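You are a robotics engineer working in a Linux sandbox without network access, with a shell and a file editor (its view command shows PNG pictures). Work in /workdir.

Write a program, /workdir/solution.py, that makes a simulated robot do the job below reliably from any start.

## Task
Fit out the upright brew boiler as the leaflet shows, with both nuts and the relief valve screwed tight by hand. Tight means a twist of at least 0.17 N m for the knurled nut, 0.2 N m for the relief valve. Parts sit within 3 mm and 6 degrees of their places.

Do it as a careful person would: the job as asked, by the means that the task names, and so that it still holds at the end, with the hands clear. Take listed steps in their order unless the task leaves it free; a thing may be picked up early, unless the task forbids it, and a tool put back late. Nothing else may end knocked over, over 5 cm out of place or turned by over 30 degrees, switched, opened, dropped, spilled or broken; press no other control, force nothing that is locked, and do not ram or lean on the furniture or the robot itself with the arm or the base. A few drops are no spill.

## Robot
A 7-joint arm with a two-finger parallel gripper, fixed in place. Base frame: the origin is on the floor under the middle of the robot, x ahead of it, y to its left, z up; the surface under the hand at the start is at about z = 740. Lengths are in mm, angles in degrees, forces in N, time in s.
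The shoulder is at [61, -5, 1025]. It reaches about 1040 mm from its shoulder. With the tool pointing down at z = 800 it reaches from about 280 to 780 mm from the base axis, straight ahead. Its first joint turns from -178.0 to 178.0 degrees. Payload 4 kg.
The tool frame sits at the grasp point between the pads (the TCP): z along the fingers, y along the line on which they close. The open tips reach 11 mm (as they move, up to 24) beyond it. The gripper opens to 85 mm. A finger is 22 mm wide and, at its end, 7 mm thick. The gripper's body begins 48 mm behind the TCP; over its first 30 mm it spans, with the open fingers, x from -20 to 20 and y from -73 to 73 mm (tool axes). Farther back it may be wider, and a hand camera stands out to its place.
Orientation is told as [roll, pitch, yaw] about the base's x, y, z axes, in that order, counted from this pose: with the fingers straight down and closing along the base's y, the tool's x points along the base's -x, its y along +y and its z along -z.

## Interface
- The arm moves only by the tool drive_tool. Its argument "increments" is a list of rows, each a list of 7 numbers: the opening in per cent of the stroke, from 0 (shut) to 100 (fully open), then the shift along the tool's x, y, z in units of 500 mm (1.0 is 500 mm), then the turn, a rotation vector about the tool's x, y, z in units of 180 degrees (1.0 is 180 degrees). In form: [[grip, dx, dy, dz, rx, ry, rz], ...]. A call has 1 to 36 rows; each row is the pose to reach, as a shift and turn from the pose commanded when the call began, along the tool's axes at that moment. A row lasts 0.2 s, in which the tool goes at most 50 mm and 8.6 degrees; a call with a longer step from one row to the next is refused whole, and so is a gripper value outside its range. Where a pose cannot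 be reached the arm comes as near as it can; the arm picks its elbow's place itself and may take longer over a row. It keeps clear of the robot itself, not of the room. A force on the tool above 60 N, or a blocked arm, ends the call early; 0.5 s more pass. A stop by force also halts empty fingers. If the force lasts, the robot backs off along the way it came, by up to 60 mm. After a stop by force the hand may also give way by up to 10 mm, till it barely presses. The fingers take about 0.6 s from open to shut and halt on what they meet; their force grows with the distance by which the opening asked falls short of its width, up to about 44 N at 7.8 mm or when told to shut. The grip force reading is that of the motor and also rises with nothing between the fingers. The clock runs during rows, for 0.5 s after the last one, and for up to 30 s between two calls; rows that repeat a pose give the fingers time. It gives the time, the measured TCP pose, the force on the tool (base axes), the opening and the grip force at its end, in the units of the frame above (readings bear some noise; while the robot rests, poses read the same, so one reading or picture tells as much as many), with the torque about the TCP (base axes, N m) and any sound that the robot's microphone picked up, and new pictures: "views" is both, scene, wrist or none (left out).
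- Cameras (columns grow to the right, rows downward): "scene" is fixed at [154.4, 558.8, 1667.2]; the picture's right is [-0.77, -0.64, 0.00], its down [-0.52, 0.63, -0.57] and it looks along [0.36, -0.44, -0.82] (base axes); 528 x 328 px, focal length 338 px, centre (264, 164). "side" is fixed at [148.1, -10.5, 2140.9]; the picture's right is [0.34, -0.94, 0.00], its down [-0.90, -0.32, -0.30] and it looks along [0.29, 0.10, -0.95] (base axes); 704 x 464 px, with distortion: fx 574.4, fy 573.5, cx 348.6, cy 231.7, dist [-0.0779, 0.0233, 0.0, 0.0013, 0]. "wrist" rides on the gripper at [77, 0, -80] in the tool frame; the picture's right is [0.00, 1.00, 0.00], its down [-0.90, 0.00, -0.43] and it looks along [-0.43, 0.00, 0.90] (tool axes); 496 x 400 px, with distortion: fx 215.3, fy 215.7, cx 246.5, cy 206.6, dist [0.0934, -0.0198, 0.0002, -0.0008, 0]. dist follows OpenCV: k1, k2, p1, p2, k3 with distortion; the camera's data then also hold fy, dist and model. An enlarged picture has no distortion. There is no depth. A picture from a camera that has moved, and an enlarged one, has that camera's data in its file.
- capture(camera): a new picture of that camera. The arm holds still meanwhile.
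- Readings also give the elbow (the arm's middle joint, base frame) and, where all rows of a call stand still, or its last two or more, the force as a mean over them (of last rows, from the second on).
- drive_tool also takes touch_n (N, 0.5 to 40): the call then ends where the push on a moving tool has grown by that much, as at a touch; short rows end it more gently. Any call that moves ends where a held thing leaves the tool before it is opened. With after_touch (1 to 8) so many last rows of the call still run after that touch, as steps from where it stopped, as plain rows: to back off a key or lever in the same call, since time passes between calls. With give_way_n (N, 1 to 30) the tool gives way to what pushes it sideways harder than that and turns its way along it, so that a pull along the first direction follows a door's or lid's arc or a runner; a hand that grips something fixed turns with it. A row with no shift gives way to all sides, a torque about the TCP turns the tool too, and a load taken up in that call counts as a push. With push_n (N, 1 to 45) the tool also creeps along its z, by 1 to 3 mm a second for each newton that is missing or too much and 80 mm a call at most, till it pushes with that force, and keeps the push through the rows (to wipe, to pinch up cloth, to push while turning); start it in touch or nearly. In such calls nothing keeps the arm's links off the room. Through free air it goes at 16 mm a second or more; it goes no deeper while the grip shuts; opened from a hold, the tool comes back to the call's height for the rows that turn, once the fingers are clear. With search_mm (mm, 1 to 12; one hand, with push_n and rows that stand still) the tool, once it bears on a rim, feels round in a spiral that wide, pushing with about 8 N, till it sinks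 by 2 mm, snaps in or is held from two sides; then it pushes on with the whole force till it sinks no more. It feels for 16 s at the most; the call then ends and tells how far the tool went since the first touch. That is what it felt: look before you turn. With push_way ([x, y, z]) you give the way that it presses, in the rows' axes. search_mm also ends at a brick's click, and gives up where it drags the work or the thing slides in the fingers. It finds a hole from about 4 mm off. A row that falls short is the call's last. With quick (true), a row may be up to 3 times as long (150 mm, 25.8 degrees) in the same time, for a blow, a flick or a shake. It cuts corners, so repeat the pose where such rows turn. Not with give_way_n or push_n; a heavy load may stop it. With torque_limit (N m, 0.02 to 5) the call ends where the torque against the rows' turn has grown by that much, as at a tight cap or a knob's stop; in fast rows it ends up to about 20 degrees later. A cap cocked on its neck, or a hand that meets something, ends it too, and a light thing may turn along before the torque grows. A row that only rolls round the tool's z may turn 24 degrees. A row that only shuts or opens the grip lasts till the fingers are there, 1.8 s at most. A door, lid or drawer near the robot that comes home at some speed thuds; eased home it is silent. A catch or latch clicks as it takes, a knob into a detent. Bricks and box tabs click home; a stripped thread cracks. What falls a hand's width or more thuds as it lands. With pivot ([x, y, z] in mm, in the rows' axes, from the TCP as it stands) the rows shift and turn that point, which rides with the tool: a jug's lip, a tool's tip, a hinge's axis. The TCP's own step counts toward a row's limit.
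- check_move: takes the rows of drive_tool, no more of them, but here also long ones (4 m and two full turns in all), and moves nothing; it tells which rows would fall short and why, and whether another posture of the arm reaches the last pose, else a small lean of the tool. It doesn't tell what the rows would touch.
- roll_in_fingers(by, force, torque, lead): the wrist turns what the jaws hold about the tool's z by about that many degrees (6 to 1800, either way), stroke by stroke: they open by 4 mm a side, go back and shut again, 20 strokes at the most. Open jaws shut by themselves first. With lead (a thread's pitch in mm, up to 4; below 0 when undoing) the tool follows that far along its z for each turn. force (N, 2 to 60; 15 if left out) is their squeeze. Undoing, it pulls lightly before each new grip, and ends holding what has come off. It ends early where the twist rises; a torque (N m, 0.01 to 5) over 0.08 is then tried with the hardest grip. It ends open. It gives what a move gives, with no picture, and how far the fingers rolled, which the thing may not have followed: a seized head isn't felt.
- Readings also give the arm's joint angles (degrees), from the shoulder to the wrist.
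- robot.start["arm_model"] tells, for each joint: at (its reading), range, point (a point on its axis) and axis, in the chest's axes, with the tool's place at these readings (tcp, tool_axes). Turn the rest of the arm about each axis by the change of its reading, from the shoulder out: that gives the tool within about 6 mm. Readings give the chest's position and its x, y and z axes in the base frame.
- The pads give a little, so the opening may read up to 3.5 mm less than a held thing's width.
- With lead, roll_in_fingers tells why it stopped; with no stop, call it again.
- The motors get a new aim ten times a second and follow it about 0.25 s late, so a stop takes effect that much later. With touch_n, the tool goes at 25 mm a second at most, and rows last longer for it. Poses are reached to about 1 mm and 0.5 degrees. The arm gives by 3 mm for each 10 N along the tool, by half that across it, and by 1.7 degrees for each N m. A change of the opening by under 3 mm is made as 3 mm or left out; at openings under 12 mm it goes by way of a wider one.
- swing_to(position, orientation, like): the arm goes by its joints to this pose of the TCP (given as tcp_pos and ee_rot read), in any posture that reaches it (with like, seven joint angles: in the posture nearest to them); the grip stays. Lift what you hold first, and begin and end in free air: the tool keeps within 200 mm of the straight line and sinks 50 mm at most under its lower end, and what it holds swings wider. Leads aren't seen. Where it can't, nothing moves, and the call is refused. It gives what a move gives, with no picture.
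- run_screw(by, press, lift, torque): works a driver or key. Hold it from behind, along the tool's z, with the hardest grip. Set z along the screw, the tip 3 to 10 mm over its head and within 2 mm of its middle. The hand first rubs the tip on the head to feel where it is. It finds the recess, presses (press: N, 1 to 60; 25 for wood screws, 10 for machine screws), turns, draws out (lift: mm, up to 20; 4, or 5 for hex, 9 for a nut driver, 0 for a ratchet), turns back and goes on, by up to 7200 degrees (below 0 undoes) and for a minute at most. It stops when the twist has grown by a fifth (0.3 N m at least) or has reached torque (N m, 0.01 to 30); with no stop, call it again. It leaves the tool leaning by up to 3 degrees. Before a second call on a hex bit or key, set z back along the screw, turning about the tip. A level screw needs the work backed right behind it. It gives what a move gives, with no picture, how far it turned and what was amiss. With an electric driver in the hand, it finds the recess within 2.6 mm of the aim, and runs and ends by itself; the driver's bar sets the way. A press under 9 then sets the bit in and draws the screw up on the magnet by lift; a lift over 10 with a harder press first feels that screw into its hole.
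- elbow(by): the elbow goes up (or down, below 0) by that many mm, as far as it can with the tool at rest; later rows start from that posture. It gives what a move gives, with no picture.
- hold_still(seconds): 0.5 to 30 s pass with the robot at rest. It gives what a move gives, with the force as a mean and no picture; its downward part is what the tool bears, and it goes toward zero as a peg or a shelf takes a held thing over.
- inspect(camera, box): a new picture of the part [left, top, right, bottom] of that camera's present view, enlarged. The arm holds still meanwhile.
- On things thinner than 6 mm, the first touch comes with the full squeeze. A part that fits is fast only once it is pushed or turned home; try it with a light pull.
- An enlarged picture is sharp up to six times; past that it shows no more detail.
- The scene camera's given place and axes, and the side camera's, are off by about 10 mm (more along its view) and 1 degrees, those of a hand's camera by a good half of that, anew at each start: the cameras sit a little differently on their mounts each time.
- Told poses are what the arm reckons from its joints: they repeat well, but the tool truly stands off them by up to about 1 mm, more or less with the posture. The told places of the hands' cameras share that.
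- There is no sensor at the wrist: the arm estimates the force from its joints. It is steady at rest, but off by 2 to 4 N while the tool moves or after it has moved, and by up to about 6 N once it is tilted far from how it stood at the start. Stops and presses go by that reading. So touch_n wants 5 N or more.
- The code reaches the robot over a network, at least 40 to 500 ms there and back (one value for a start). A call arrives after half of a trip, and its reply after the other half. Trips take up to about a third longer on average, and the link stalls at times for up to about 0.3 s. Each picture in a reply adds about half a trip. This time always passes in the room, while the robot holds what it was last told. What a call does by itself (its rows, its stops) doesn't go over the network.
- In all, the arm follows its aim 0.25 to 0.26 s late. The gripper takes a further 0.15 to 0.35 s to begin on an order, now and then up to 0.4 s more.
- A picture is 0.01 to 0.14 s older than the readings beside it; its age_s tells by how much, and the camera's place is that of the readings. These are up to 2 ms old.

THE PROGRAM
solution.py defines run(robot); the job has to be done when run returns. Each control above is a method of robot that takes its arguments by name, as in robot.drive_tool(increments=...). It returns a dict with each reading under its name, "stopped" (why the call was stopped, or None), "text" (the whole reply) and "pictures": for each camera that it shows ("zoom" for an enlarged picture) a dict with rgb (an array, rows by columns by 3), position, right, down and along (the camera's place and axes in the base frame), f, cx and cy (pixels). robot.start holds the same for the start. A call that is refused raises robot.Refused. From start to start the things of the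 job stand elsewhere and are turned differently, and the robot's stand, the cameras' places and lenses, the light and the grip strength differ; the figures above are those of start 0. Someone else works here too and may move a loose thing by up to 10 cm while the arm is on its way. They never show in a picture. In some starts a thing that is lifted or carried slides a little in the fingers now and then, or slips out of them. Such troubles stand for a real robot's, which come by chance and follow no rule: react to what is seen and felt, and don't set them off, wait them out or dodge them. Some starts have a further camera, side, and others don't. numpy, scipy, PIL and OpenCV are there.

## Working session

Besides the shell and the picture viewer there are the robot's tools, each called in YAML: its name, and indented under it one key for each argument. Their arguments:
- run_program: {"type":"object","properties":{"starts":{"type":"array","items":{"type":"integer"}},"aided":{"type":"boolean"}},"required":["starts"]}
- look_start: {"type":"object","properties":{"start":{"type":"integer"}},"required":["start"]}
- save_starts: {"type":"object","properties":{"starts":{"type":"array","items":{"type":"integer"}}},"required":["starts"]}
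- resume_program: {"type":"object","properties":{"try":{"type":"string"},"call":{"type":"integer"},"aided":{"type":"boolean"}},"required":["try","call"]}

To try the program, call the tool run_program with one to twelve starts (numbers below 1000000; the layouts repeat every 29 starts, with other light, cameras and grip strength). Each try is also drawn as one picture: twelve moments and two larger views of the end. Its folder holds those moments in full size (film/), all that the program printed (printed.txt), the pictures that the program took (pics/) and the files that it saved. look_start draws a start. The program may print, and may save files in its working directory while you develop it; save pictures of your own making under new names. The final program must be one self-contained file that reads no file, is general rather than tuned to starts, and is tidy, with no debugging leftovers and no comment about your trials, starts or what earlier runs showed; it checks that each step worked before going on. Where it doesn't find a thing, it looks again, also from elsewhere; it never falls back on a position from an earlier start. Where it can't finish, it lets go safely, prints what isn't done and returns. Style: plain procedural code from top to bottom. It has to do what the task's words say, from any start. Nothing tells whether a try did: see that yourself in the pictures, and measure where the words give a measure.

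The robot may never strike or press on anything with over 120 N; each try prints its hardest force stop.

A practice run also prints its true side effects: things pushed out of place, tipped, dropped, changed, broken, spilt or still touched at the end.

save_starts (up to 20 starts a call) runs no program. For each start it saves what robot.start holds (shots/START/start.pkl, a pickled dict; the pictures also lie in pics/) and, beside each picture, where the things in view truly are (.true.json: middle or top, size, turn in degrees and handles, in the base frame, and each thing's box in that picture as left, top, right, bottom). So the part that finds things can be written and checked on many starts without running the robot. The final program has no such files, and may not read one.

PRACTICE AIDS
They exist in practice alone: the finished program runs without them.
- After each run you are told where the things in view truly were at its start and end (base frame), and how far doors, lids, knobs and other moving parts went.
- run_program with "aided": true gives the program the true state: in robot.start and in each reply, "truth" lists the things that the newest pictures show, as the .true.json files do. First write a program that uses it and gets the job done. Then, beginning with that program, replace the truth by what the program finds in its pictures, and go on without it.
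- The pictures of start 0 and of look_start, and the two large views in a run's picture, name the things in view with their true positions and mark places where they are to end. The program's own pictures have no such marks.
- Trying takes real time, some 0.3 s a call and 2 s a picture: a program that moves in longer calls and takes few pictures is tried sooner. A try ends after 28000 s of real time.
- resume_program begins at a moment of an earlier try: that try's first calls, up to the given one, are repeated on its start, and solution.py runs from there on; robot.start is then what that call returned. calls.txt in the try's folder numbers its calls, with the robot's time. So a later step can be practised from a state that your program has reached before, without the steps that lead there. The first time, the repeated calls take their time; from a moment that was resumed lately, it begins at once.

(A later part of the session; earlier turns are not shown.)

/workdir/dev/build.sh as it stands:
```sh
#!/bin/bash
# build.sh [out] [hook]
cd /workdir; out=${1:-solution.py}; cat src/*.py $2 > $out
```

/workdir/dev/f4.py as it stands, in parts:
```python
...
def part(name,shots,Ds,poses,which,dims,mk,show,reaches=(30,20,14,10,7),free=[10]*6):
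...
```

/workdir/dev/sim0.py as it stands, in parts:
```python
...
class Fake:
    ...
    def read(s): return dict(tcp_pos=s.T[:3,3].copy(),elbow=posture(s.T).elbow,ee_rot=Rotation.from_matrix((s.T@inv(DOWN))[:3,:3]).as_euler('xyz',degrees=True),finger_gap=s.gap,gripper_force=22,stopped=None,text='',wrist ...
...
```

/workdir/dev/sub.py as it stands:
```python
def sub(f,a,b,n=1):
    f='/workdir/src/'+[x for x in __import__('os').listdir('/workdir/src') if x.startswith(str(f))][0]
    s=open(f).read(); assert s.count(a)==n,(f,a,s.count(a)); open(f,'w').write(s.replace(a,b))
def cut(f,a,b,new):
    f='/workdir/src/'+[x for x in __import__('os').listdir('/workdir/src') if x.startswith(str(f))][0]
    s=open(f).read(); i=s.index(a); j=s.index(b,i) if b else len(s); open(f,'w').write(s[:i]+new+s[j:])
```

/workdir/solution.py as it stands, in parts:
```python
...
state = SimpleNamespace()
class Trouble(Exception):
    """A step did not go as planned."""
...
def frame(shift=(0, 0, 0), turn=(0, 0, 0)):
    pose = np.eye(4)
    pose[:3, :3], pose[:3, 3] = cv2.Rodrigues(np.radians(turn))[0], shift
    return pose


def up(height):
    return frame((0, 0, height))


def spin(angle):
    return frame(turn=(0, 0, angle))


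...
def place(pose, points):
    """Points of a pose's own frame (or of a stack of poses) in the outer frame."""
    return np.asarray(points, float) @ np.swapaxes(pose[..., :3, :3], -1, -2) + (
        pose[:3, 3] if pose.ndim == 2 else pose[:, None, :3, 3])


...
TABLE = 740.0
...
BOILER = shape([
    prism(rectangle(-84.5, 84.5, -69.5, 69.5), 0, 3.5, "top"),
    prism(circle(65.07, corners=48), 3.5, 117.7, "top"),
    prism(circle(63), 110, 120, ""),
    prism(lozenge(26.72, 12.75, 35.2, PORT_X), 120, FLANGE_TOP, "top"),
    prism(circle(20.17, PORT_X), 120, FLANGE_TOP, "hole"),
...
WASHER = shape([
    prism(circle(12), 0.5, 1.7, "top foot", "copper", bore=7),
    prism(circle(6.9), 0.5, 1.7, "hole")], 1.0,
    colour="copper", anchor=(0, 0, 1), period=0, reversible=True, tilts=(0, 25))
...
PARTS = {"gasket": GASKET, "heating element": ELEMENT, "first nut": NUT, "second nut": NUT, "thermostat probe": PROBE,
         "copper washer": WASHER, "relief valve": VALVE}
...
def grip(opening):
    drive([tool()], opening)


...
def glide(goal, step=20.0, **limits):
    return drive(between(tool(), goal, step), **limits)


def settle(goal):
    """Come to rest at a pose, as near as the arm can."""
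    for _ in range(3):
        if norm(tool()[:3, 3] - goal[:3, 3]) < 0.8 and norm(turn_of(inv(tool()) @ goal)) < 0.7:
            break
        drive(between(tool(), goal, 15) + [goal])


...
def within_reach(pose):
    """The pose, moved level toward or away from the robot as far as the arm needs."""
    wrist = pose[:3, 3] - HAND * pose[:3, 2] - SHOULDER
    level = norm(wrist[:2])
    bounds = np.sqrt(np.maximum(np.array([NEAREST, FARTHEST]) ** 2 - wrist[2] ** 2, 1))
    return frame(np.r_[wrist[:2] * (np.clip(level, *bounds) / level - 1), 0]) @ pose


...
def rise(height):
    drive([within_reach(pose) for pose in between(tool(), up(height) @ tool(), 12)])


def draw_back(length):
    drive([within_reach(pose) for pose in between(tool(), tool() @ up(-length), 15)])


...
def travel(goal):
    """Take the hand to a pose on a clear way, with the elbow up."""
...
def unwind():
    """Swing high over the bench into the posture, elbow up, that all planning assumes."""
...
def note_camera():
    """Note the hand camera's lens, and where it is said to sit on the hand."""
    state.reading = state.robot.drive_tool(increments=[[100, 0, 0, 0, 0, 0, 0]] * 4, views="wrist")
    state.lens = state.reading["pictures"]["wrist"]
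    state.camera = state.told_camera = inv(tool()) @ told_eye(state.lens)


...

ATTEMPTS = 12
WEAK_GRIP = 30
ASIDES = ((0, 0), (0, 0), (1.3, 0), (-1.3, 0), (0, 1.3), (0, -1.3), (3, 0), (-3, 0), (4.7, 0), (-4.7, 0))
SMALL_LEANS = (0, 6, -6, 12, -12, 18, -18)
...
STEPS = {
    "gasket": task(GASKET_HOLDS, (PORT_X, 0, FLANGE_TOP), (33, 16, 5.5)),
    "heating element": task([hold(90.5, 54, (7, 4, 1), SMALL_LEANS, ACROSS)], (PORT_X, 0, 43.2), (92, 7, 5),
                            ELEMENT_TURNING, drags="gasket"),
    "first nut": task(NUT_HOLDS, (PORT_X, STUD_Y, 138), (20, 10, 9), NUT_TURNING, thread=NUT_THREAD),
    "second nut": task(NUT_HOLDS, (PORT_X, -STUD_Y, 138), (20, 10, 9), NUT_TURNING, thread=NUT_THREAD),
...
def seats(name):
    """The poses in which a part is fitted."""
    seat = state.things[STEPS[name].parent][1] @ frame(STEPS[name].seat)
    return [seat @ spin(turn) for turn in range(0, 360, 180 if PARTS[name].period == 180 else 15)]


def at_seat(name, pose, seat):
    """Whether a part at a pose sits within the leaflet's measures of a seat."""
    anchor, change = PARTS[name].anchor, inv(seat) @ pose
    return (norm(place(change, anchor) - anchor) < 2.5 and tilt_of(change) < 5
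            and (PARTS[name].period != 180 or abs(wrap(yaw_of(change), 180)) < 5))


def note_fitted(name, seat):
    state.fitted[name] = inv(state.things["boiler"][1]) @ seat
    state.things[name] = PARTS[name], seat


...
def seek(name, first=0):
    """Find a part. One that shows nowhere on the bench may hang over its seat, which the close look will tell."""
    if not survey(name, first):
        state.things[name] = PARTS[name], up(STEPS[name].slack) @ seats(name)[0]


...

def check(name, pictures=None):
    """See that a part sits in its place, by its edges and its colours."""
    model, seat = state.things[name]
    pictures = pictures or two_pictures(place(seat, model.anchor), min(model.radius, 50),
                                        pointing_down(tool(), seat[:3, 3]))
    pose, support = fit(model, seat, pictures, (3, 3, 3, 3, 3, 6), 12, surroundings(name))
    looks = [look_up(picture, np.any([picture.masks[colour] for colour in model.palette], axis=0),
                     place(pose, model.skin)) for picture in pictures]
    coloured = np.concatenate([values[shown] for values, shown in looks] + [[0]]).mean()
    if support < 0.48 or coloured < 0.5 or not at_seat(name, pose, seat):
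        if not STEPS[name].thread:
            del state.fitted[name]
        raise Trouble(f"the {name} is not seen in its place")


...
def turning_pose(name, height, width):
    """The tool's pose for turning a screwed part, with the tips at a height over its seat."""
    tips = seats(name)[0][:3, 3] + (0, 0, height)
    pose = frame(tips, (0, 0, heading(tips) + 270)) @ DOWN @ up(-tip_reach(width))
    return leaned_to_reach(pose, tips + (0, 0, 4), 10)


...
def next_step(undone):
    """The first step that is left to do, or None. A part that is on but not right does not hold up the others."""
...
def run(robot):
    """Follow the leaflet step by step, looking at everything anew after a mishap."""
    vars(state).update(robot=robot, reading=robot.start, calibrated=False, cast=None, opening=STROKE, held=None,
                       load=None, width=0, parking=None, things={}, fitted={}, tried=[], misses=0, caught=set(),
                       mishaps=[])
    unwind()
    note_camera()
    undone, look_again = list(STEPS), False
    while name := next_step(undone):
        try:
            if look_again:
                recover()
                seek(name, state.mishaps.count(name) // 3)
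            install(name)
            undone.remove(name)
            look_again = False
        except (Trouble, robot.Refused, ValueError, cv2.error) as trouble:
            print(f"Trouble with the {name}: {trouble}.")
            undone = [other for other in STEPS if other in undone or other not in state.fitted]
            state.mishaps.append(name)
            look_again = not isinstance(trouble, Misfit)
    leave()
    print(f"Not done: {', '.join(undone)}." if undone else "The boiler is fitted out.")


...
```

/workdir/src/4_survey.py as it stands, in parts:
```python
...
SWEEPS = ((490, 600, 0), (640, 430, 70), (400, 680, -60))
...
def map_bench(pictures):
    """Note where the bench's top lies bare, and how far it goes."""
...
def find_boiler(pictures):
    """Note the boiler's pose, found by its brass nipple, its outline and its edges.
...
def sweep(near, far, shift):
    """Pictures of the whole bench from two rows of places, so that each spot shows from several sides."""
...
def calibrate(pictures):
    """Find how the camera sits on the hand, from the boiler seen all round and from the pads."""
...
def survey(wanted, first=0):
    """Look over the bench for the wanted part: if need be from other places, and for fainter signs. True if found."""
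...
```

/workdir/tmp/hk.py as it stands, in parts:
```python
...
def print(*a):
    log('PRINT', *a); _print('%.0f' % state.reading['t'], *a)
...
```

```bash
cd /workdir; dev/build.sh; python -c "import ast;ast.parse(open('solution.py').read())"; sed -n 40,66p runs/044_start21/log.txt | cut -c1-200; ls runs/044_start21/pics | head -30; grep -n "^def locate" -A48 src/*.py | cut -d- -f3- | cut -c1-130
```

```text
 887.2 #37   snap 15
 887.2 #38   . drive n=6 g=85.0  -> [430.2, 159.0, 1069.5] [0.2, -0.2, 113.1] gap 84.8 F [-0.6, -0.3, 0.7] T [-0.13, -0.29, -0.14] q [ 40  13  22  88  -5  80 -85]  
 889.4 #39   snap 16
 889.4 #40   . drive n=6 g=85.0  -> [429.2, -9.3, 1070.9] [-0.1, 0.1, 104.4] gap 84.8 F [-0.5, -0.3, 0.7] T [-0.01, -0.17, 0.05] q [ 24   8  30  94  -4  79 -69]  
 891.7 #41   snap 17
 891.7 #42   . drive n=6 g=85.0  -> [429.3, -180.2, 1070.3] [0.0, 0.3, 96.1] gap 84.8 F [-1.2, -0.6, 0.7] T [0.03, -0.23, 0.04] q [  4  16  41  87 -10  81 -47]  
 894.1 #43   snap 18
 894.1 #44   . drive n=6 g=85.0  -> [430.6, -349.5, 1069.4] [0.0, -0.1, 90.8] gap 84.8 F [-0.6, -1.2, 0.4] T [0.04, -0.17, -0.06] q [-21  31  42  67 -20  90 -30]  
 896.4 #45   snap 19
 896.4 #46   . drive n=12 g=85.0  -> [591.4, 5.9, 994.0] [-0.1, -0.1, 93.0] gap 84.8 F [0.3, 0.2, 1.2] T [-0.02, -0.09, 0.02] q [ 21  35  38  72 -21  79 -72]  
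 922.2 #47   snap 20
 922.2 #48   . drive n=11 g=85.0  -> [561.5, 16.8, 992.5] [-9.5, 19.7, 156.4] gap 84.8 F [-0.4, -1.8, 0.4] T [0.04, -0.25, 0.1] q [ 20  16  24 104 -12  40 -13]  
 925.5 #49   snap 21
 925.5 #50   . drive n=11 g=85.0  -> [606.8, 43.2, 993.8] [0.0, 0.4, -136.9] gap 84.8 F [-0.9, 0.1, 0.6] T [-0.19, -0.31, 0.0] q [ 8 35  8 68 -5 78 42]  
 928.7 #51   snap 22
 928.7 #52   . drive n=12 g=85.0  -> [534.1, 47.2, 982.3] [20.7, -7.6, -68.2] gap 84.8 F [0.0, -1.3, -0.2] T [0.08, -0.29, 0.08] q [  1  13  -7 109   6  36 102]  
 932.2 #53   snap 23
 932.2 #54   . drive n=1 g=55.0  -> [534.2, 47.2, 982.1] [20.6, -7.6, -68.3] gap 54.7 F [0.0, -1.3, -0.4] T [0.06, -0.29, 0.07] q [  1  13  -7 109   6  36 102]  
 933.8 #55   snap 24
 933.8 #55   < locate heating element [589.9  39.5 869.6] yaw -50.0 tilt 99.9 sure 0.27 truth [([606.0, 44.0, 833.0], -133.0, 0)] cpu 2.7
 933.8 #55   < locate gasket [561.1  75.8 767.2] yaw 34.7 tilt 28.1 sure 0.12 truth [([605.0, 44.0, 867.0], 47.0, 0)] cpu 1.4
 933.8 #55   < locate thermostat probe [605.7  44.5 867.6] yaw 1.9 tilt 0.0 sure 0.49 truth [([605.0, 44.0, 869.0], -118.0, 0)] cpu 0.6
 933.8 #55   < locate relief valve [420.1  50.4 752.5] yaw 153.4 tilt 91.4 sure 0.64 truth [([420.0, 51.0, 752.0], -87.0, 93)] cpu 3.2
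 933.8 #55   < locate first nut [630.1  35.4 865.9] yaw -157.9 tilt 76.7 sure 0.30 truth [([632.0, 19.0, 884.0], -88.0, 0), ([579.0, 69.0, 884.0], -78.0, 0)] cpu 0.7
 933.8 #55   < locate first nut [487.9 621.7 751.1] yaw 92.9 tilt 72.9 sure 0.37 truth [([632.0, 19.0, 884.0], -88.0, 0), ([579.0, 69.0, 884.0], -78.0, 0)] cpu 0.5
 933.8 #55   < locate copper washer [557.4  -5.  867.7] yaw -4.1 tilt 0.0 sure 0.27 truth [([562.0, -1.0, 877.0], 176.0, 25)] cpu 0.5
 933.8 #55 < survey 
314_zoom.json
314_zoom.png
317_wrist.json
317_wrist.png
320_zoom.json
320_zoom.png
322_zoom.json
322_zoom.png
324_zoom.json
324_zoom.png
326_zoom.json
326_zoom.png
328_zoom.json
328_zoom.png
331_zoom.json
331_zoom.png
333_zoom.json
333_zoom.png
335_zoom.json
335_zoom.png
337_zoom.json
337_zoom.png
339_zoom.json
339_zoom.png
342_zoom.json
342_zoom.png
344_zoom.json
344_zoom.png
347_zoom.json
347_zoom.png
src/4_survey.py:175:def locate(model, spots, pictures, things, guess=None):
    """The likeliest pose of a part at one of the spots, or near a guess, and how sure it is."""
    trials, found = [], []
    for spot in spots:
        views = views_of(model, spot, pictures, things)
        groups = [resting_poses(model, spot, tilt) for tilt in model.tilts] + ([] if guess is None else [guess[None]])
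        trials += [(cover(model, poses, views, False).max(), poses, views) for poses in groups if len(views) > 1]
    for _, poses, views in sorted(trials, key=lambda trial: -trial[0])[:7]:
        pose, sure = refine(model, poses, views, things, LOOSE)
        if model.reversible and tilt_of(pose) > 90:
            pose = flipped(model, pose)
        found.append((pose, sure * footing(model, pose, things) * (1 if tilt_of(pose) < 8 else 0.92)))
    if not found:
        return None, 0
    pose, sure = max(found, key=lambda entry: entry[1])
    return levelled(model, pose, things), sure


def find_part(model, pictures, least):
    """The likeliest pose of a part among what the known things leave unexplained, if it is sure enough."""
    others = [thing for name, thing in state.things.items() if name.startswith(("leaflet", "bin"))]
    spots = [spot for spot in colour_spots(model.colour, pictures, surroundings())
             if distance(others, np.linspace((*spot[:2], TABLE), (*spot[:2], TABLE + 270), 28)) > 12]
    pose, sure = locate(model, spots[:12], pictures, surroundings())
    return pose if sure > least else None


def explain(pictures, things, sought=()):
    """Strike the known things' colours from the pictures, so that a sought thing is not mixed up with them."""
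    for picture in pictures:
        spared = outline_mask(picture, sought)
        for model, pose in things:
            coloured = SimpleNamespace(bodies=[solid for solid in model.bodies if solid.colour])
            mask, colours = outline_mask(picture, [(coloured, pose)], 5) & ~spared, set(model.palette) - set(BACKDROP)
            for colour in colours | METALS if colours & METALS else colours:
                picture.masks[colour] = picture.masks[colour] & ~mask


def find_parts(pictures, names, least=0.3):
    """Note where the named parts are; the large ones first, since the small ones have their colours."""
    explain(pictures, surroundings())
    for name in sorted(names, key=lambda name: -PARTS[name].radius):
        pose = find_part(PARTS[name], pictures, least)
        if pose is not None:
            state.things[name] = PARTS[name], pose
            explain(pictures, [state.things[name]])


def sweep(near, far, shift):
```

```bash
cd /workdir; grep -n -i "nipple\|^WASHER" src/1_shapes.py | cut -c1-170; grep -n "^def survey" -A42 src/4_survey.py | cut -c1-130; grep -n "^def grip" -A16 src/2_arm.py; grep -n "^def tip_reach" -A5 src/*.py; sed -n 1,30p dev/hook_log.py | cut -c1-160
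```

```text
157:# The boiler's frame is on the bench under its middle, with x toward the valve's nipple.
158:PORT_X, STUD_Y, NIPPLE_X = -22.1, 36.0, 40.9
168:    prism(circle(13.6, NIPPLE_X, corners=6), 120, BOSS_TOP, "top", "brass"),
169:    prism(circle(5.15, NIPPLE_X, corners=24), BOSS_TOP, 141, "top", "brass")], 2.0,
203:WASHER = shape([
258:def survey(wanted, first=0):
259-    """Look over the bench for the wanted part: if need be from other places, and for fainter signs. True if found."""
260-    in_vain = 0
261-    for k, least in enumerate((0.3, 0.25, 0.16), first):
262-        if not state.held:
263-            grip(STROKE)
264-        pictures = sweep(*SWEEPS[k % len(SWEEPS)])
265-        try:
266-            map_bench(pictures)
267-            if not state.calibrated:
268-                find_boiler(pictures)
269-                calibrate(pictures)
270-                map_bench([sort_colours(picture) for picture in pictures])
271-            elif not track_boiler(pictures, 5):
272-                find_boiler(pictures)
273-        except Trouble as trouble:
274-            print(f"Looking again: {trouble}.")
275-            in_vain += 1
276-            continue
277-        state.things = {name: state.things[name] for name in ("boiler", *state.fitted)}
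278-        find_fixtures(pictures)
279-        loose = [name for name in PARTS if name not in state.fitted and not (state.held and name == state.load)]
280-        find_parts(pictures, loose, least)
281-        if state.held or wanted in state.things:
282-            return True
283-    if in_vain == 3:
284-        raise Trouble("the boiler was not found from any place")
285-    return False
286-
287-
288-def two_pictures(point, radius, turned):
289-    """Close pictures of a point from two places, with the hand turned like the given pose if it can be."""
290-    things, goals = surroundings(), []
291-    outward = spin(heading(point)) @ lean(-18) @ spin(-heading(point))
292-    stances = [turned, outward @ turned] + [outward @ spin(heading(point) + yaw) @ DOWN for yaw in (120, 240)]
293-    for stance, back, (x, y) in product(stances, (85, 130), ((0, 0), (90, 0), (20, 100), (20, -100), (-80, 0))):
294-        goal = stance.copy()
295-        goal[:3, 3] = point - stance[:3, :3] @ (x, y, back + radius)
296-        goal = within_reach(goal)
297-        eye = place(goal, state.camera[:3, 3])
298-        sight, (ahead, aside, away) = (eye - point) / norm(eye - point), place(inv(goal), point)
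299-        if (len(goals) < 2 and ahead > -100 and abs(aside) < 130 and away > 60 and np.isfinite(strain(goal))
300-                and all(sight @ other < 0.95 for _, other in goals)
137:def grip(opening):
138-    drive([tool()], opening)
139-
140-
141-def between(start, goal, step, turn=7.5):
142-    """Poses on the straight way from one to the other."""
143-    change = inv(start) @ goal
144-    count = max(1, int(np.ceil(max(norm(change[:3, 3]) / step, norm(turn_of(change)) / turn))))
145-    return [start @ frame(change[:3, 3] * k / count, turn_of(change) * k / count) for k in range(1, count + 1)]
146-
147-
148-def glide(goal, step=20.0, **limits):
149-    return drive(between(tool(), goal, step), **limits)
150-
151-
152-def settle(goal):
153-    """Come to rest at a pose, as near as the arm can."""
src/2_arm.py:10:def tip_reach(gap):
src/2_arm.py-11-    """How far the finger tips reach beyond the TCP at an opening."""
src/2_arm.py-12-    return float(np.interp(gap, (0, 14.5, 25.1, 38.3, 55.1, 68.3, 85.1), (24.1, 24.2, 23.8, 22.6, 20, 16.9, 11)))
src/2_arm.py-13-
src/2_arm.py-14-
src/2_arm.py-15-def pad_points(gap):


# ======== dev hook
import pickle, traceback, time as _time
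np.set_printoptions(precision=1, suppress=True, linewidth=200)
CAMERA = frame((77, 0, -80)) @ lean(-25.46) @ spin(90)
GUARD = 1700; LOG = open('log.txt', 'w'); PICS = []; EVENTS = []; DEPTH = [0]; TRUTH = {}; CALLS = [0]
def log(*a):
    LOG.write('%6.1f #%d ' % (state.reading['t'] if hasattr(state, 'reading') else 0, CALLS[0]) + '  ' * DEPTH[0] + ' '.join(str(x) for x in a) + '\n'); LOG.flu
def _sh(pose, model=None):
    if pose is None: return 'None'
    return '%s yaw %.1f tilt %.1f' % (place(pose, model.middle if model else (0, 0, 0)), yaw_of(pose), tilt_of(pose))
def _nm(model):
    return next((n for n, m in [*PARTS.items(), ('boiler', BOILER)] if m is model), '?')
def _truth(name):
    return [(t['centre'], t.get('yaw'), t.get('tilt')) for t in TRUTH.get('last', []) if name.split()[-1] in t['name']]
class _Robot:
    def __init__(s, r): s.r = r; s.start = r.start; s.Refused = r.Refused
    def __getattr__(s, k):
        f = getattr(s.r, k)
        def call(**kw):
            r = f(**kw); CALLS[0] += 1
            if r.get('t', 0) > GUARD or CALLS[0] > 2000: raise KeyboardInterrupt('time guard')
            if r.get('truth'): TRUTH['last'] = r['truth']
            if k == 'drive_tool':
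                lim = {a: b for a, b in kw.items() if a != 'increments'}
                log('. drive n=%d g=%.1f' % (len(kw['increments']), kw['increments'][-1][0] * .85), lim or '', '->', r['tcp_pos'], r['ee_rot'], 'gap', r['finger
            elif k != 'inspect': log('. ' + k, kw, r.get('tcp_pos'), r.get('ee_rot'), r.get('joint angles'), 'F', r.get('force'), r.get('stopped'), r.get('finge
            if k == 'roll_in_fingers':
                t = s.r.capture(camera='wrist').get('truth') or []
```

View /workdir/runs/044_start21/pics/324_zoom.png

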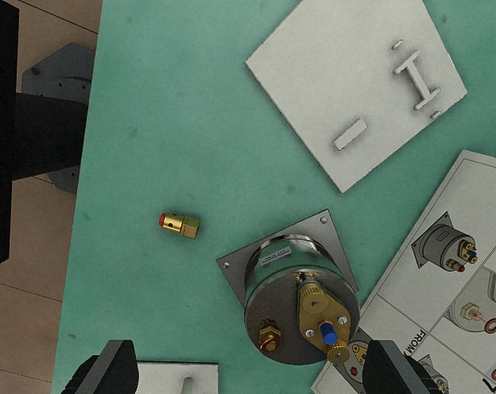

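```bash
cd /workdir; cp -r src tmp/src_bak_1120; cat > tmp/ed.py <<'EOF'
exec(open('/workdir/dev/sub.py').read())
sub(5,'''def check(name, pictures=None):
    """See that a part sits in its place, by its edges and its colours."""''','''def sits(name, pictures=None):
    """Whether a part is seen in its place, by its edges and its colours."""''')
sub(5,'''    if support < 0.48 or coloured < 0.5 or not at_seat(name, pose, seat):
        if not STEPS[name].thread:
            del state.fitted[name]
        raise Trouble(f"the {name} is not seen in its place")
''','''    return support > 0.48 and coloured > 0.5 and at_seat(name, pose, seat)


def work_down(name):
    """Get a washer down that hangs on the nipple: centre it between the fingers and press on it, both ways round."""
    low = turning_pose(name, 3.5, 24)
    grip(36)
    travel(within_reach(low @ up(-30)))
    for pose in (low, low @ spin(90)):
        settle(pose @ up(-16))
        glide(pose, 3, touch_n=6)
        grip(23)
        grip(36)
        settle(pose @ up(-16))
        grip(14)
        glide(pose, 2, touch_n=6)
        settle(pose @ up(-16))
        grip(36)
    draw_back(30)


def check(name, pictures=None):
    """Make sure that a part sits in its place."""
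    seen = sits(name, pictures)
    if not seen and PARTS[name] is WASHER:
        work_down(name)
        seen = sits(name)
    if not seen:
        if not STEPS[name].thread:
            del state.fitted[name]
        raise Trouble(f"the {name} is not seen in its place")
''')
sub(5,'''    """Find a part. One that shows nowhere on the bench may hang over its seat, which the close look will tell."""
    if not survey(name, first):
        state.things[name] = PARTS[name], up(STEPS[name].slack) @ seats(name)[0]''','''    """Find a part. One that shows nowhere on the bench may be on its seat, which the close look will tell."""
    if not survey(name, first):
        state.things[name] = PARTS[name], seats(name)[0]''')
sub(5,'''ATTEMPTS = 12
''','''ATTEMPTS = 12
PATIENCE = 2400
''')
sub(5,'''    while name := next_step(undone):''','''    while (name := next_step(undone)) and state.reading["t"] < robot.start["t"] + PATIENCE:''')
EOF
python tmp/ed.py; cat > dev/e14.py <<'EOF'

GUARD = 1400
def _run(robot):
    vars(state).update(robot=robot, reading=robot.start, calibrated=False, cast=None, opening=33, held=None,
                       load=None, width=0, parking=None, things={}, fitted={}, tried=[], misses=0, caught=set(),
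                       mishaps=[])
    rise(100); unwind(); note_camera()
    global find_parts
    find_parts = lambda *a: None
    pictures = sweep(*SWEEPS[0]); map_bench(pictures); find_boiler(pictures); calibrate(pictures)
    for n in list(STEPS)[:6]: note_fitted(n, seats(n)[0])
    print('t', robot.start['t'])
    check('copper washer')
    print('sits')
EOF
cat dev/hook_log.py dev/e14.py > tmp/hk.py; dev/build.sh solution.py tmp/hk.py; tail -25 dev/hook_log.py | cut -c1-200; grep -n "^def sweep" -A22 src/4_survey.py
```

```text
_wrap('locate', None, lambda r, m, *a: '%s %s sure %.2f truth %s' % (_nm(m), _sh(r[0], m), r[1], _truth(_nm(m))))
_wrap('track_boiler', None, lambda r, *a: '%s %s truth %s' % (r, _sh(state.things['boiler'][1]), _truth('boiler')))
_wrap('plan_grasp', None, lambda r, n: '%s parking %s slant %.0f goal %s spare %d flat %d' % (n, r.parking and 'tilt %.0f' % tilt_of(r.parking[0]), tilt_of(r.goal @ DOWN), r.goal[:3, 3], r.spare, r.fl
_fit = fit
def fit(model, pose, pictures, spread, *a, **k):
    r = _fit(model, pose, pictures, spread, *a, **k)
    if len(pictures) <= 2 and traceback.extract_stack()[-2].name not in ('<genexpr>', 'refine', 'look_at_held'):
        d = inv(pose) @ r[0]; log('fit', _nm(model), _sh(r[0], model), 'moved', d[:3, 3], turn_of(d), 'support %.2f' % r[1])
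    return r
_wrap('refine', None, None)
_lah = look_at_held
def look_at_held(*a):
    g = state.held[1]; ok = _lah(*a); d = state.held[1] @ inv(g); m = state.held[0]
    log('held moved', ok, place(state.held[1], m.anchor) - place(g, m.anchor), turn_of(d), 'world', _sh(tool() @ state.held[1], m), 'truth', _truth(_nm(m)))
    return ok
_print = print
def print(*a):
    log('PRINT', *a); _print('%.0f' % state.reading['t'], *a)
_run = run
def run(robot):
    try: _run(_Robot(robot))
    except BaseException: log(traceback.format_exc()); _print(traceback.format_exc()[-900:])
    finally:
        log('END cpu %.0f' % _time.process_time())
        pickle.dump(dict(pics=PICS, bare=getattr(state, 'bare', None), bench=getattr(state, 'bench', None)), open('data.pkl', 'wb'))
223:def sweep(near, far, shift):
224-    """Pictures of the whole bench from two rows of places, so that each spot shows from several sides."""
225-    stops = [(near, y + shift, -75) for y in range(-220, 461, 170)]
226-    stops += [(far, y - shift, -255) for y in range(400, -281, -170)]
227-    pictures = []
228-    for x, y, yaw in stops:
229-        travel(within_reach(frame((x, y, 1070), (0, 0, yaw + heading((x, y)) / 3)) @ DOWN))
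230-        pictures.append(snap((68, 2, 428, 292)))
231-    if state.cast is None:
232-        balance_colours(pictures)
233-    return [sort_colours(picture) for picture in pictures]
234-
235-
236-def calibrate(pictures):
237-    """Find how the camera sits on the hand, from the boiler seen all round and from the pads."""
238-    pose = state.things["boiler"][1]
239-    top, close = place(pose, (0, 0, FLANGE_TOP)), []
240-    for yaw, slant in ((90, 0), (155, 22), (220, 0), (290, 22)):
241-        turned = spin(heading(top)) @ lean(-slant) @ spin(yaw) @ DOWN
242-        travel(within_reach(frame(top - place(turned @ state.camera, (0, 0, 230))) @ turned))
243-        close.append(snap_at(top, 80))
244-    grip(55)
245-    own = snap_at(place(tool(), (11, 0, 0)), 45)
```

resume_program:
  try: "039_start21"
  call: 275

```text
start 21: the program ran to its end; ended at 841 s after 23 calls; force stops 0; side effects: none; picture: runs/045_start21/film.png
truly, at the start (base frame, mm): upright brew boiler middle [590.0, 28.0, 816.0], turned -134.0 degrees; flange gasket middle [621.0, 300.0, 757.0], turned -118.0 degrees; coiled heating element middle [600.0, -223.0, 790.0], turned -139.0 degrees; thermostat probe middle [508.0, -215.0, 787.0], turned -72.0 degrees; copper washer middle [578.0, 226.0, 757.0], turned -118.0 degrees; knurled nut middle [368.0, 220.0, 746.0], turned -24.0 degrees; knurled nut middle [518.0, 249.0, 754.0], turned -133.0 degrees; relief valve middle [420.0, 51.0, 752.0], turned -87.0 degrees; kitting board middle [481.0, -276.0, 790.0], turned -72.0 degrees
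truly, at the end (base frame, mm): upright brew boiler middle [590.0, 28.0, 816.0], turned -133.0 degrees; flange gasket middle [605.0, 44.0, 867.0], turned 47.0 degrees; coiled heating element middle [606.0, 44.0, 833.0], turned -133.0 degrees; thermostat probe middle [605.0, 44.0, 869.0], turned -118.0 degrees; copper washer middle [562.0, -1.0, 877.0], turned 176.0 degrees; knurled nut middle [632.0, 19.0, 884.0], turned -88.0 degrees; knurled nut middle [579.0, 69.0, 884.0], turned -78.0 degrees; relief valve middle [420.0, 51.0, 752.0], turned -87.0 degrees; kitting board middle [481.0, -276.0, 790.0], turned -72.0 degrees; brass elbow middle [810.0, -436.0, 752.0], turned 154.0 degrees; brass elbow middle [810.0, -485.0, 752.0], turned -160.0 degrees; brass elbow middle [860.0, -436.0, 752.0], turned -32.0 degrees; parts bin middle [860.0, -460.0, 770.0], turned -90.0 degrees
Traceback (most recent call last):
  File "solution.py", line 1878, in run
    try: _run(_Robot(robot))
         ~~~~^^^^^^^^^^^^^^^
  File "solution.py", line 1892, in _run
    pictures = sweep(*SWEEPS[0]); map_bench(pictures); find_boiler(pictures); calibrate(pictures)
                                                       ~~~~~~~~~~~^^^^^^^^^^
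  File "solution.py", line 944, in find_boiler
    raise Trouble("the boiler was not found")
<run_path>.Trouble: the boiler was not found
```

```bash
cd /workdir; sed -i "s/^    pictures = sweep.*/    survey('boiler')/" dev/e14.py; cat dev/hook_log.py dev/e14.py > tmp/hk.py; dev/build.sh solution.py tmp/hk.py
```

```text
(no output)
```

resume_program:
  try: "039_start21"
  call: 275

```text
start 21: the program ran to its end; ended at 1017 s after 90 calls; force stops 0; side effects: none; picture: runs/046_start21/film.png
truly, at the start (base frame, mm): upright brew boiler middle [590.0, 28.0, 816.0], turned -134.0 degrees; flange gasket middle [621.0, 300.0, 757.0], turned -118.0 degrees; coiled heating element middle [600.0, -223.0, 790.0], turned -139.0 degrees; thermostat probe middle [508.0, -215.0, 787.0], turned -72.0 degrees; copper washer middle [578.0, 226.0, 757.0], turned -118.0 degrees; knurled nut middle [368.0, 220.0, 746.0], turned -24.0 degrees; knurled nut middle [518.0, 249.0, 754.0], turned -133.0 degrees; relief valve middle [420.0, 51.0, 752.0], turned -87.0 degrees; kitting board middle [481.0, -276.0, 790.0], turned -72.0 degrees
truly, at the end (base frame, mm): upright brew boiler middle [590.0, 28.0, 816.0], turned -133.0 degrees; flange gasket middle [605.0, 44.0, 867.0], turned 47.0 degrees; coiled heating element middle [606.0, 44.0, 833.0], turned -133.0 degrees; thermostat probe middle [605.0, 44.0, 869.0], turned -118.0 degrees; copper washer middle [562.0, -1.0, 877.0], turned 176.0 degrees; knurled nut middle [632.0, 19.0, 884.0], turned -88.0 degrees; knurled nut middle [579.0, 69.0, 884.0], turned -78.0 degrees; relief valve middle [420.0, 51.0, 752.0], turned -87.0 degrees; leaflet middle [813.0, 50.0, 873.0], turned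 -90.0 degrees; kitting board middle [481.0, -276.0, 790.0], turned -72.0 degrees; kitting board middle [561.0, 281.0, 748.0], turned -118.0 degrees
841 Looking again: the boiler was not found.
939 Looking again: the boiler was not seen clearly.
1009 t 801.5
1016 sits
```

```bash
cd /workdir; tail -42 runs/046_start21/log.txt | cut -c1-170
```

```text
 947.4 #60   snap 26
 947.4 #61   . drive n=6 g=85.0  -> [400.0, 60.1, 1070.4] [-0.2, 0.0, -71.9] gap 84.8 F [-0.7, -0.4, 0.1] T [0.05, -0.47, -0.04] q [ -1   6 -12  96   1  78  97]  
 949.8 #62   snap 27
 949.8 #63   . drive n=6 g=85.0  -> [400.0, 229.9, 1071.2] [-0.1, 0.4, -63.4] gap 84.8 F [-0.8, 0.4, -0.7] T [-0.24, -0.34, 0.0] q [ 17  15 -22  85   5  81  78]  
 952.3 #64   snap 28
 952.3 #65   . drive n=7 g=85.0  -> [399.8, 399.8, 1070.1] [0.2, -0.1, -58.7] gap 84.8 F [-1.1, -0.7, 0.3] T [-0.01, -0.41, -0.04] q [ 38  32 -24  61  12  89  63]  
 954.8 #66   snap 29
 954.8 #67   . drive n=27 g=85.0  -> [568.7, 376.4, 1069.6] [-0.2, 0.0, 117.3] gap 84.8 F [-0.4, -0.1, 0.3] T [-0.1, -0.24, 0.06] q [ 39  52  13  20 -10 108 -97]  
 961.2 #68   snap 30
 961.2 #69   . drive n=5 g=85.0  -> [633.2, 268.1, 1070.9] [0.1, 0.0, 113.4] gap 84.8 F [0.2, 0.0, 0.7] T [-0.18, -0.17, 0.03] q [ 27  53  13  18 -11 110 -89]  
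 963.3 #70   snap 31
 963.3 #71   . drive n=7 g=85.0  -> [679.4, 119.7, 1070.0] [0.0, 0.1, 108.7] gap 84.8 F [-0.4, -0.7, 1.1] T [-0.03, -0.17, 0.11] q [ 13  52  13  20 -11 108 -80]  
 965.8 #72   snap 32
 965.8 #73   . drive n=6 g=85.0  -> [679.9, -49.4, 1069.9] [0.2, 0.0, 103.4] gap 84.8 F [-0.2, -1.0, 0.5] T [0.06, -0.25, 0.0] q [ -2  49  13  26 -10 105 -69]  
 968.1 #74   snap 33
 968.1 #75   . drive n=6 g=85.0  -> [655.7, -211.7, 1070.2] [-0.2, -0.1, 98.5] gap 84.8 F [0.6, -0.8, 0.0] T [-0.08, 0.06, -0.03] q [-17  52  14  20 -11 108 -59]  
 970.4 #76   snap 34
 970.4 #77   . drive n=10 g=85.0  -> [591.0, 4.6, 993.3] [0.0, 0.1, 92.9] gap 84.8 F [-0.4, 0.2, -0.1] T [-0.23, -0.19, 0.05] q [ 10  33  17  72  -9  76 -81]  
 996.7 #78   snap 35
 996.7 #79   . drive n=11 g=85.0  -> [563.1, 16.0, 992.1] [-9.8, 19.8, 156.3] gap 84.8 F [0.1, -0.6, 0.4] T [0.04, -0.14, -0.13] q [  2  15   1 103  -2  39 -22]  
 999.9 #80   snap 36
 999.9 #81   . drive n=11 g=85.0  -> [607.5, 44.4, 993.1] [0.0, 0.0, -136.7] gap 84.8 F [-0.5, -0.5, 1.1] T [-0.01, -0.12, 0.01] q [ -2  36 -12  67   7  78  34]  
1003.2 #82   snap 37
1003.2 #83   . drive n=12 g=85.0  -> [534.6, 47.2, 982.0] [20.6, -7.7, -68.4] gap 84.8 F [-0.2, 0.0, -0.8] T [-0.08, -0.22, 0.02] q [-17  15 -30 108  17  38  91]  
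1006.7 #84   snap 38
1006.7 #85   . drive n=1 g=55.0  -> [534.7, 47.2, 981.8] [20.5, -7.6, -68.4] gap 54.7 F [-0.2, -0.2, -0.6] T [-0.06, -0.21, 0.02] q [-17  16 -30 108  17  38  91]  
1008.6 #86   snap 39
1008.6 #86 < survey 
        boiler [590.1  28.6 815. ] yaw -133.3 tilt 0.3
        board 1 [ 481.  -276.9  789.9] yaw -71.6 tilt 0.0
        board 2 [560.8 281.1 747.9] yaw -117.8 tilt 0.0
        leaflet [817.9  52.1 871.4] yaw -92.0 tilt 55.0
 cam [-2.5 -1.5  2.9] [-0.32, 0.24, -0.19] cpu 79.6
1008.6 #86 PRINT t 801.5
1008.6 #86 > check copper washer
1008.6 #87   . drive n=6 g=55.0  -> [577.1, -90.3, 964.3] [0.3, 0.4, -80.5] gap 54.7 F [-0.6, -0.4, 1.0] T [-0.07, -0.15, -0.11] q [-24  35 -24  76  14  72  99]  
1014.4 #88   snap 40
1014.4 #89   . drive n=4 g=55.0  -> [561.7, -1.1, 964.3] [-0.1, -0.1, -80.0] gap 54.7 F [-0.2, 0.3, 0.9] T [-0.07, -0.24, 0.14] q [-15  32 -24  81  14  70  89]  
1016.3 #90   snap 41
1016.3 #90   fit copper washer [561.9  -1.2 868. ] yaw -133.1 tilt 1.1 moved [-0.2 -0.3  0.1] [-0.6  0.6  0.2] support 0.49
1016.3 #90 PRINT sits
1016.3 #90 END cpu 80
```

```bash
cd /workdir; grep -h "fit copper washer" runs/03[789]_*/log.txt | awk '{print $NF}' | sort | tr '\n' ' '; cat > dev/e14.py <<'EOF'

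GUARD = 1400
def _run(robot):
    vars(state).update(robot=robot, reading=robot.start, calibrated=False, cast=None, opening=33, held=None,
                       load=None, width=0, parking=None, things={}, fitted={}, tried=[], misses=0, caught=set(),
                       mishaps=[])
    rise(100); unwind(); note_camera()
    state.things['boiler'] = BOILER, frame((590.1, 28.6, TABLE), (0, 0, -133.3))
    for n in list(STEPS)[:6]: note_fitted(n, seats(n)[0])
    work_down('copper washer')
    state.robot.capture(camera='wrist')
EOF
cat dev/hook_log.py dev/e14.py > tmp/hk.py; dev/build.sh solution.py tmp/hk.py
```

```text
0.62 0.64 0.70 0.73 0.74 0.78 0.79 0.80 0.82 0.83 0.84 0.85 
```

resume_program:
  try: "039_start21"
  call: 275

```text
start 21: the program ran to its end; ended at 849 s after 27 calls; force stops 0; side effects: none; picture: runs/047_start21/film.png
truly, at the start (base frame, mm): upright brew boiler middle [590.0, 28.0, 816.0], turned -134.0 degrees; flange gasket middle [621.0, 300.0, 757.0], turned -118.0 degrees; coiled heating element middle [600.0, -223.0, 790.0], turned -139.0 degrees; thermostat probe middle [508.0, -215.0, 787.0], turned -72.0 degrees; copper washer middle [578.0, 226.0, 757.0], turned -118.0 degrees; knurled nut middle [368.0, 220.0, 746.0], turned -24.0 degrees; knurled nut middle [518.0, 249.0, 754.0], turned -133.0 degrees; relief valve middle [420.0, 51.0, 752.0], turned -87.0 degrees; kitting board middle [481.0, -276.0, 790.0], turned -72.0 degrees
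truly, at the end (base frame, mm): upright brew boiler middle [590.0, 28.0, 816.0], turned -133.0 degrees; flange gasket middle [605.0, 44.0, 867.0], turned 47.0 degrees; coiled heating element middle [606.0, 44.0, 833.0], turned -133.0 degrees; thermostat probe middle [605.0, 44.0, 869.0], turned -118.0 degrees; copper washer middle [561.0, -2.0, 869.0], turned 179.0 degrees; knurled nut middle [632.0, 19.0, 884.0], turned -88.0 degrees; knurled nut middle [579.0, 69.0, 884.0], turned -78.0 degrees; relief valve middle [420.0, 51.0, 752.0], turned -87.0 degrees; leaflet middle [813.0, 50.0, 873.0], turned -90.0 degrees; kitting board middle [481.0, -276.0, 790.0], turned -72.0 degrees; kitting board middle [561.0, 281.0, 748.0], turned -118.0 degrees
```

```bash
cd /workdir; tail -32 runs/047_start21/log.txt | cut -c1-210
```

```text
 801.5 #1 . drive n=9 g=33.0  -> [474.2, 18.9, 1065.0] [0.0, 0.1, 166.4] gap 31.7 F [-0.4, 0.6, -0.1] T [-0.18, -0.15, 0.11] q [  6  14   4  86  -1  79 -15]  
 804.1 #2 . swing_to {'position': [450, 100, 1080], 'orientation': [0, 0, -90], 'like': [14.381394591090604, 20.0, 0.0, 80.0, 0.0, 81.54950629691191, 75.6186054089094]} [449.5, 100.1, 1080.1] [0.1, -0.2, -89.8]
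 809.5 #3 . drive n=4 g=85.0 {'views': 'wrist'} -> [449.5, 100.1, 1079.8] [0.0, -0.2, -89.9] gap 84.8 F [0.4, -0.8, -0.1] T [-0.01, -0.08, -0.06] q [11 13 -5 86  1 82 75]  
 811.8 #4 . drive n=1 g=36.0  -> [449.5, 100.1, 1079.9] [0.1, -0.2, -89.9] gap 36.5 F [0.4, -0.7, 0.0] T [-0.03, -0.09, -0.05] q [11 13 -5 86  1 82 75]  
 813.6 #5 . drive n=8 g=36.0  -> [562.1, -1.4, 924.1] [-0.2, 0.4, -90.2] gap 36.5 F [0.3, -0.6, 0.0] T [-0.03, -0.12, 0.04] q [ 0 32  0 86  0 62 91]  
 816.0 #6 . drive n=2 g=36.0  -> [562.0, -0.2, 911.7] [0.2, -0.1, -90.2] gap 36.5 F [-0.4, -0.8, 0.6] T [0.04, -0.24, 0.02] q [ 0 33  0 87  0 60 90]  
 817.0 #7 . drive n=2 g=36.0  -> [561.8, -1.8, 910.2] [0.2, -0.1, -90.2] gap 36.5 F [-1.4, -0.6, 0.9] T [0.09, -0.31, 0.1] q [ 0 33  0 87  0 60 90]  
 818.2 #8 . drive n=2 g=36.0  -> [562.9, -1.2, 911.5] [-0.5, 0.0, -90.2] gap 36.5 F [-0.3, -0.4, 1.2] T [0.0, -0.27, -0.05] q [ 0 34  0 86  0 61 90]  
 819.3 #9 . drive n=6 g=36.0 {'touch_n': 6} -> [561.6, -1.0, 895.0] [0.1, -0.1, -90.2] gap 36.5 F [0.2, -0.5, 0.4] T [-0.08, -0.11, 0.02] q [ 0 34  0 88  0 57 90]  
 821.2 #10 . drive n=1 g=23.0  -> [561.7, -1.0, 895.0] [0.2, -0.1, -90.2] gap 23.0 F [0.3, -0.6, 0.3] T [-0.05, -0.09, 0.02] q [ 0 34  0 88  0 57 90]  
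 822.6 #11 . drive n=1 g=36.0  -> [561.7, -1.0, 895.0] [0.2, -0.1, -90.2] gap 36.5 F [0.3, -0.5, 0.2] T [-0.08, -0.11, 0.01] q [ 0 34  0 88  0 57 90]  
 823.9 #12 . drive n=3 g=36.0  -> [561.7, -1.1, 911.4] [0.2, -0.1, -90.2] gap 36.5 F [-0.3, -0.7, -1.0] T [0.07, -0.24, -0.03] q [ 0 33  0 87  0 60 90]  
 825.2 #13 . drive n=1 g=14.0  -> [561.7, -1.1, 911.3] [0.2, -0.1, -89.7] gap 14.4 F [-0.4, -0.4, -0.6] T [-0.02, -0.2, -0.01] q [ 0 33  0 87  0 60 90]  
 826.5 #14 . drive n=9 g=14.0 {'touch_n': 6} -> [562.3, -1.2, 894.7] [-0.1, 0.2, -90.5] gap 14.4 F [0.8, -0.8, 0.6] T [-0.06, -0.15, -0.02] q [ 0 34  0 88  0 58 90]  
 829.0 #15 . drive n=3 g=14.0  -> [561.9, -1.1, 911.5] [-0.1, 0.2, -90.0] gap 14.4 F [-0.8, -0.3, -0.1] T [-0.04, -0.24, -0.05] q [-1 33  0 87  0 60 90]  
 830.3 #16 . drive n=1 g=36.0  -> [561.9, -1.1, 911.4] [-0.1, 0.2, -90.0] gap 36.5 F [-0.8, -0.1, -0.2] T [-0.05, -0.24, -0.06] q [-1 33  0 87  0 60 90]  
 831.7 #17 . drive n=14 g=36.0  -> [562.1, -0.6, 910.8] [0.3, 0.0, 179.7] gap 36.5 F [0.3, -0.8, 0.8] T [0.0, -0.02, -0.02] q [ 14  34  23  88 -14  61  12]  
 835.2 #18 . drive n=6 g=36.0 {'touch_n': 6} -> [562.3, -1.3, 895.0] [-0.2, -0.3, -179.7] gap 36.5 F [0.5, -0.3, 0.6] T [0.04, -0.06, 0.03] q [ 13  35  22  88 -15  60  13]  
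 837.1 #19 . drive n=1 g=23.0  -> [562.4, -1.6, 894.9] [-0.2, -0.3, -179.7] gap 23.0 F [0.4, -0.6, 0.7] T [0.09, -0.08, 0.03] q [ 13  35  22  88 -15  60  13]  
 838.4 #20 . drive n=1 g=36.0  -> [562.4, -1.6, 894.9] [-0.2, -0.3, -179.7] gap 36.5 F [0.5, -0.5, 0.6] T [0.08, -0.05, 0.03] q [ 13  35  22  88 -15  60  13]  
 839.8 #21 . drive n=3 g=36.0  -> [561.9, -1.3, 911.2] [-0.1, 0.3, 179.8] gap 36.5 F [0.5, -0.5, 0.2] T [0.07, -0.11, -0.03] q [ 14  34  22  88 -14  61  12]  
 841.1 #22 . drive n=1 g=14.0  -> [561.9, -1.3, 911.0] [-0.1, 0.3, 179.8] gap 14.4 F [0.2, -0.5, 0.4] T [0.06, -0.15, -0.02] q [ 14  34  22  88 -14  61  12]  
 842.4 #23 . drive n=8 g=14.0 {'touch_n': 6} -> [562.0, -1.8, 895.0] [0.3, -0.1, 179.8] gap 14.4 F [0.0, -1.4, 1.2] T [0.11, -0.3, 0.08] q [ 14  35  24  89 -15  59  13]  
 844.7 #24 . drive n=3 g=14.0  -> [561.7, -0.7, 911.1] [0.2, -0.1, 179.8] gap 14.4 F [-0.9, -1.0, 0.4] T [0.09, -0.32, -0.15] q [ 15  34  24  88 -15  62  12]  
 846.0 #25 . drive n=1 g=36.0  -> [561.7, -0.8, 911.1] [-0.1, 0.4, 179.8] gap 36.5 F [-0.1, -0.7, 0.2] T [0.03, -0.22, -0.1] q [ 14  34  24  88 -15  61  13]  
 847.3 #26 . drive n=2 g=36.0  -> [561.6, -0.9, 941.4] [-0.1, 0.4, 179.8] gap 36.5 F [-0.1, -0.5, -0.3] T [0.0, -0.2, 0.01] q [ 15  32  24  85 -14  65  12]  
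 848.4 #27 . capture {'camera': 'wrist'} None None None F None None   
 848.4 #27 END cpu 1
```

```bash
cd /workdir; cat > tmp/ed.py <<'EOF'
exec(open('/workdir/dev/sub.py').read())
sub(5,'def sits(name, pictures=None):','def sits(name, pictures=None, least=0.48):')
sub(5,'return support > 0.48 and','return support > least and')
sub(5,'''    seen = sits(name, pictures)
    if not seen and PARTS[name] is WASHER:
        work_down(name)
        seen = sits(name)
    if not seen:
''','''    if PARTS[name] is WASHER:
        if sits(name, least=0.6):
            return
        work_down(name)
    if not sits(name, pictures):
''')
sub(5,'"""Make sure that a part sits in its place."""','"""Make sure that a part sits in its place. The washer is worked down if there is any doubt."""')
EOF
python tmp/ed.py; dev/build.sh; python -m pyflakes solution.py 2>&1 | head; python -c "import ast;ast.parse(open('solution.py').read())"; awk 'length>120' solution.py; grep -c "dev hook" solution.py; grep -n "^def check" -A13 solution.py; cp solution.py tmp/sol_1128.py
```

```text
python3.13: No module named pyflakes
0
1595:def check(name, pictures=None):
1596-    """Make sure that a part sits in its place. The washer is worked down if there is any doubt."""
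1597-    if PARTS[name] is WASHER:
1598-        if sits(name, least=0.6):
1599-            return
1600-        work_down(name)
1601-    if not sits(name, pictures):
1602-        if not STEPS[name].thread:
1603-            del state.fitted[name]
1604-        raise Trouble(f"the {name} is not seen in its place")
1605-
1606-
1607-def put_in(name):
1608-    """Lower the held part until it bears on its seat, and let it go there. If it catches, look and try again.
```

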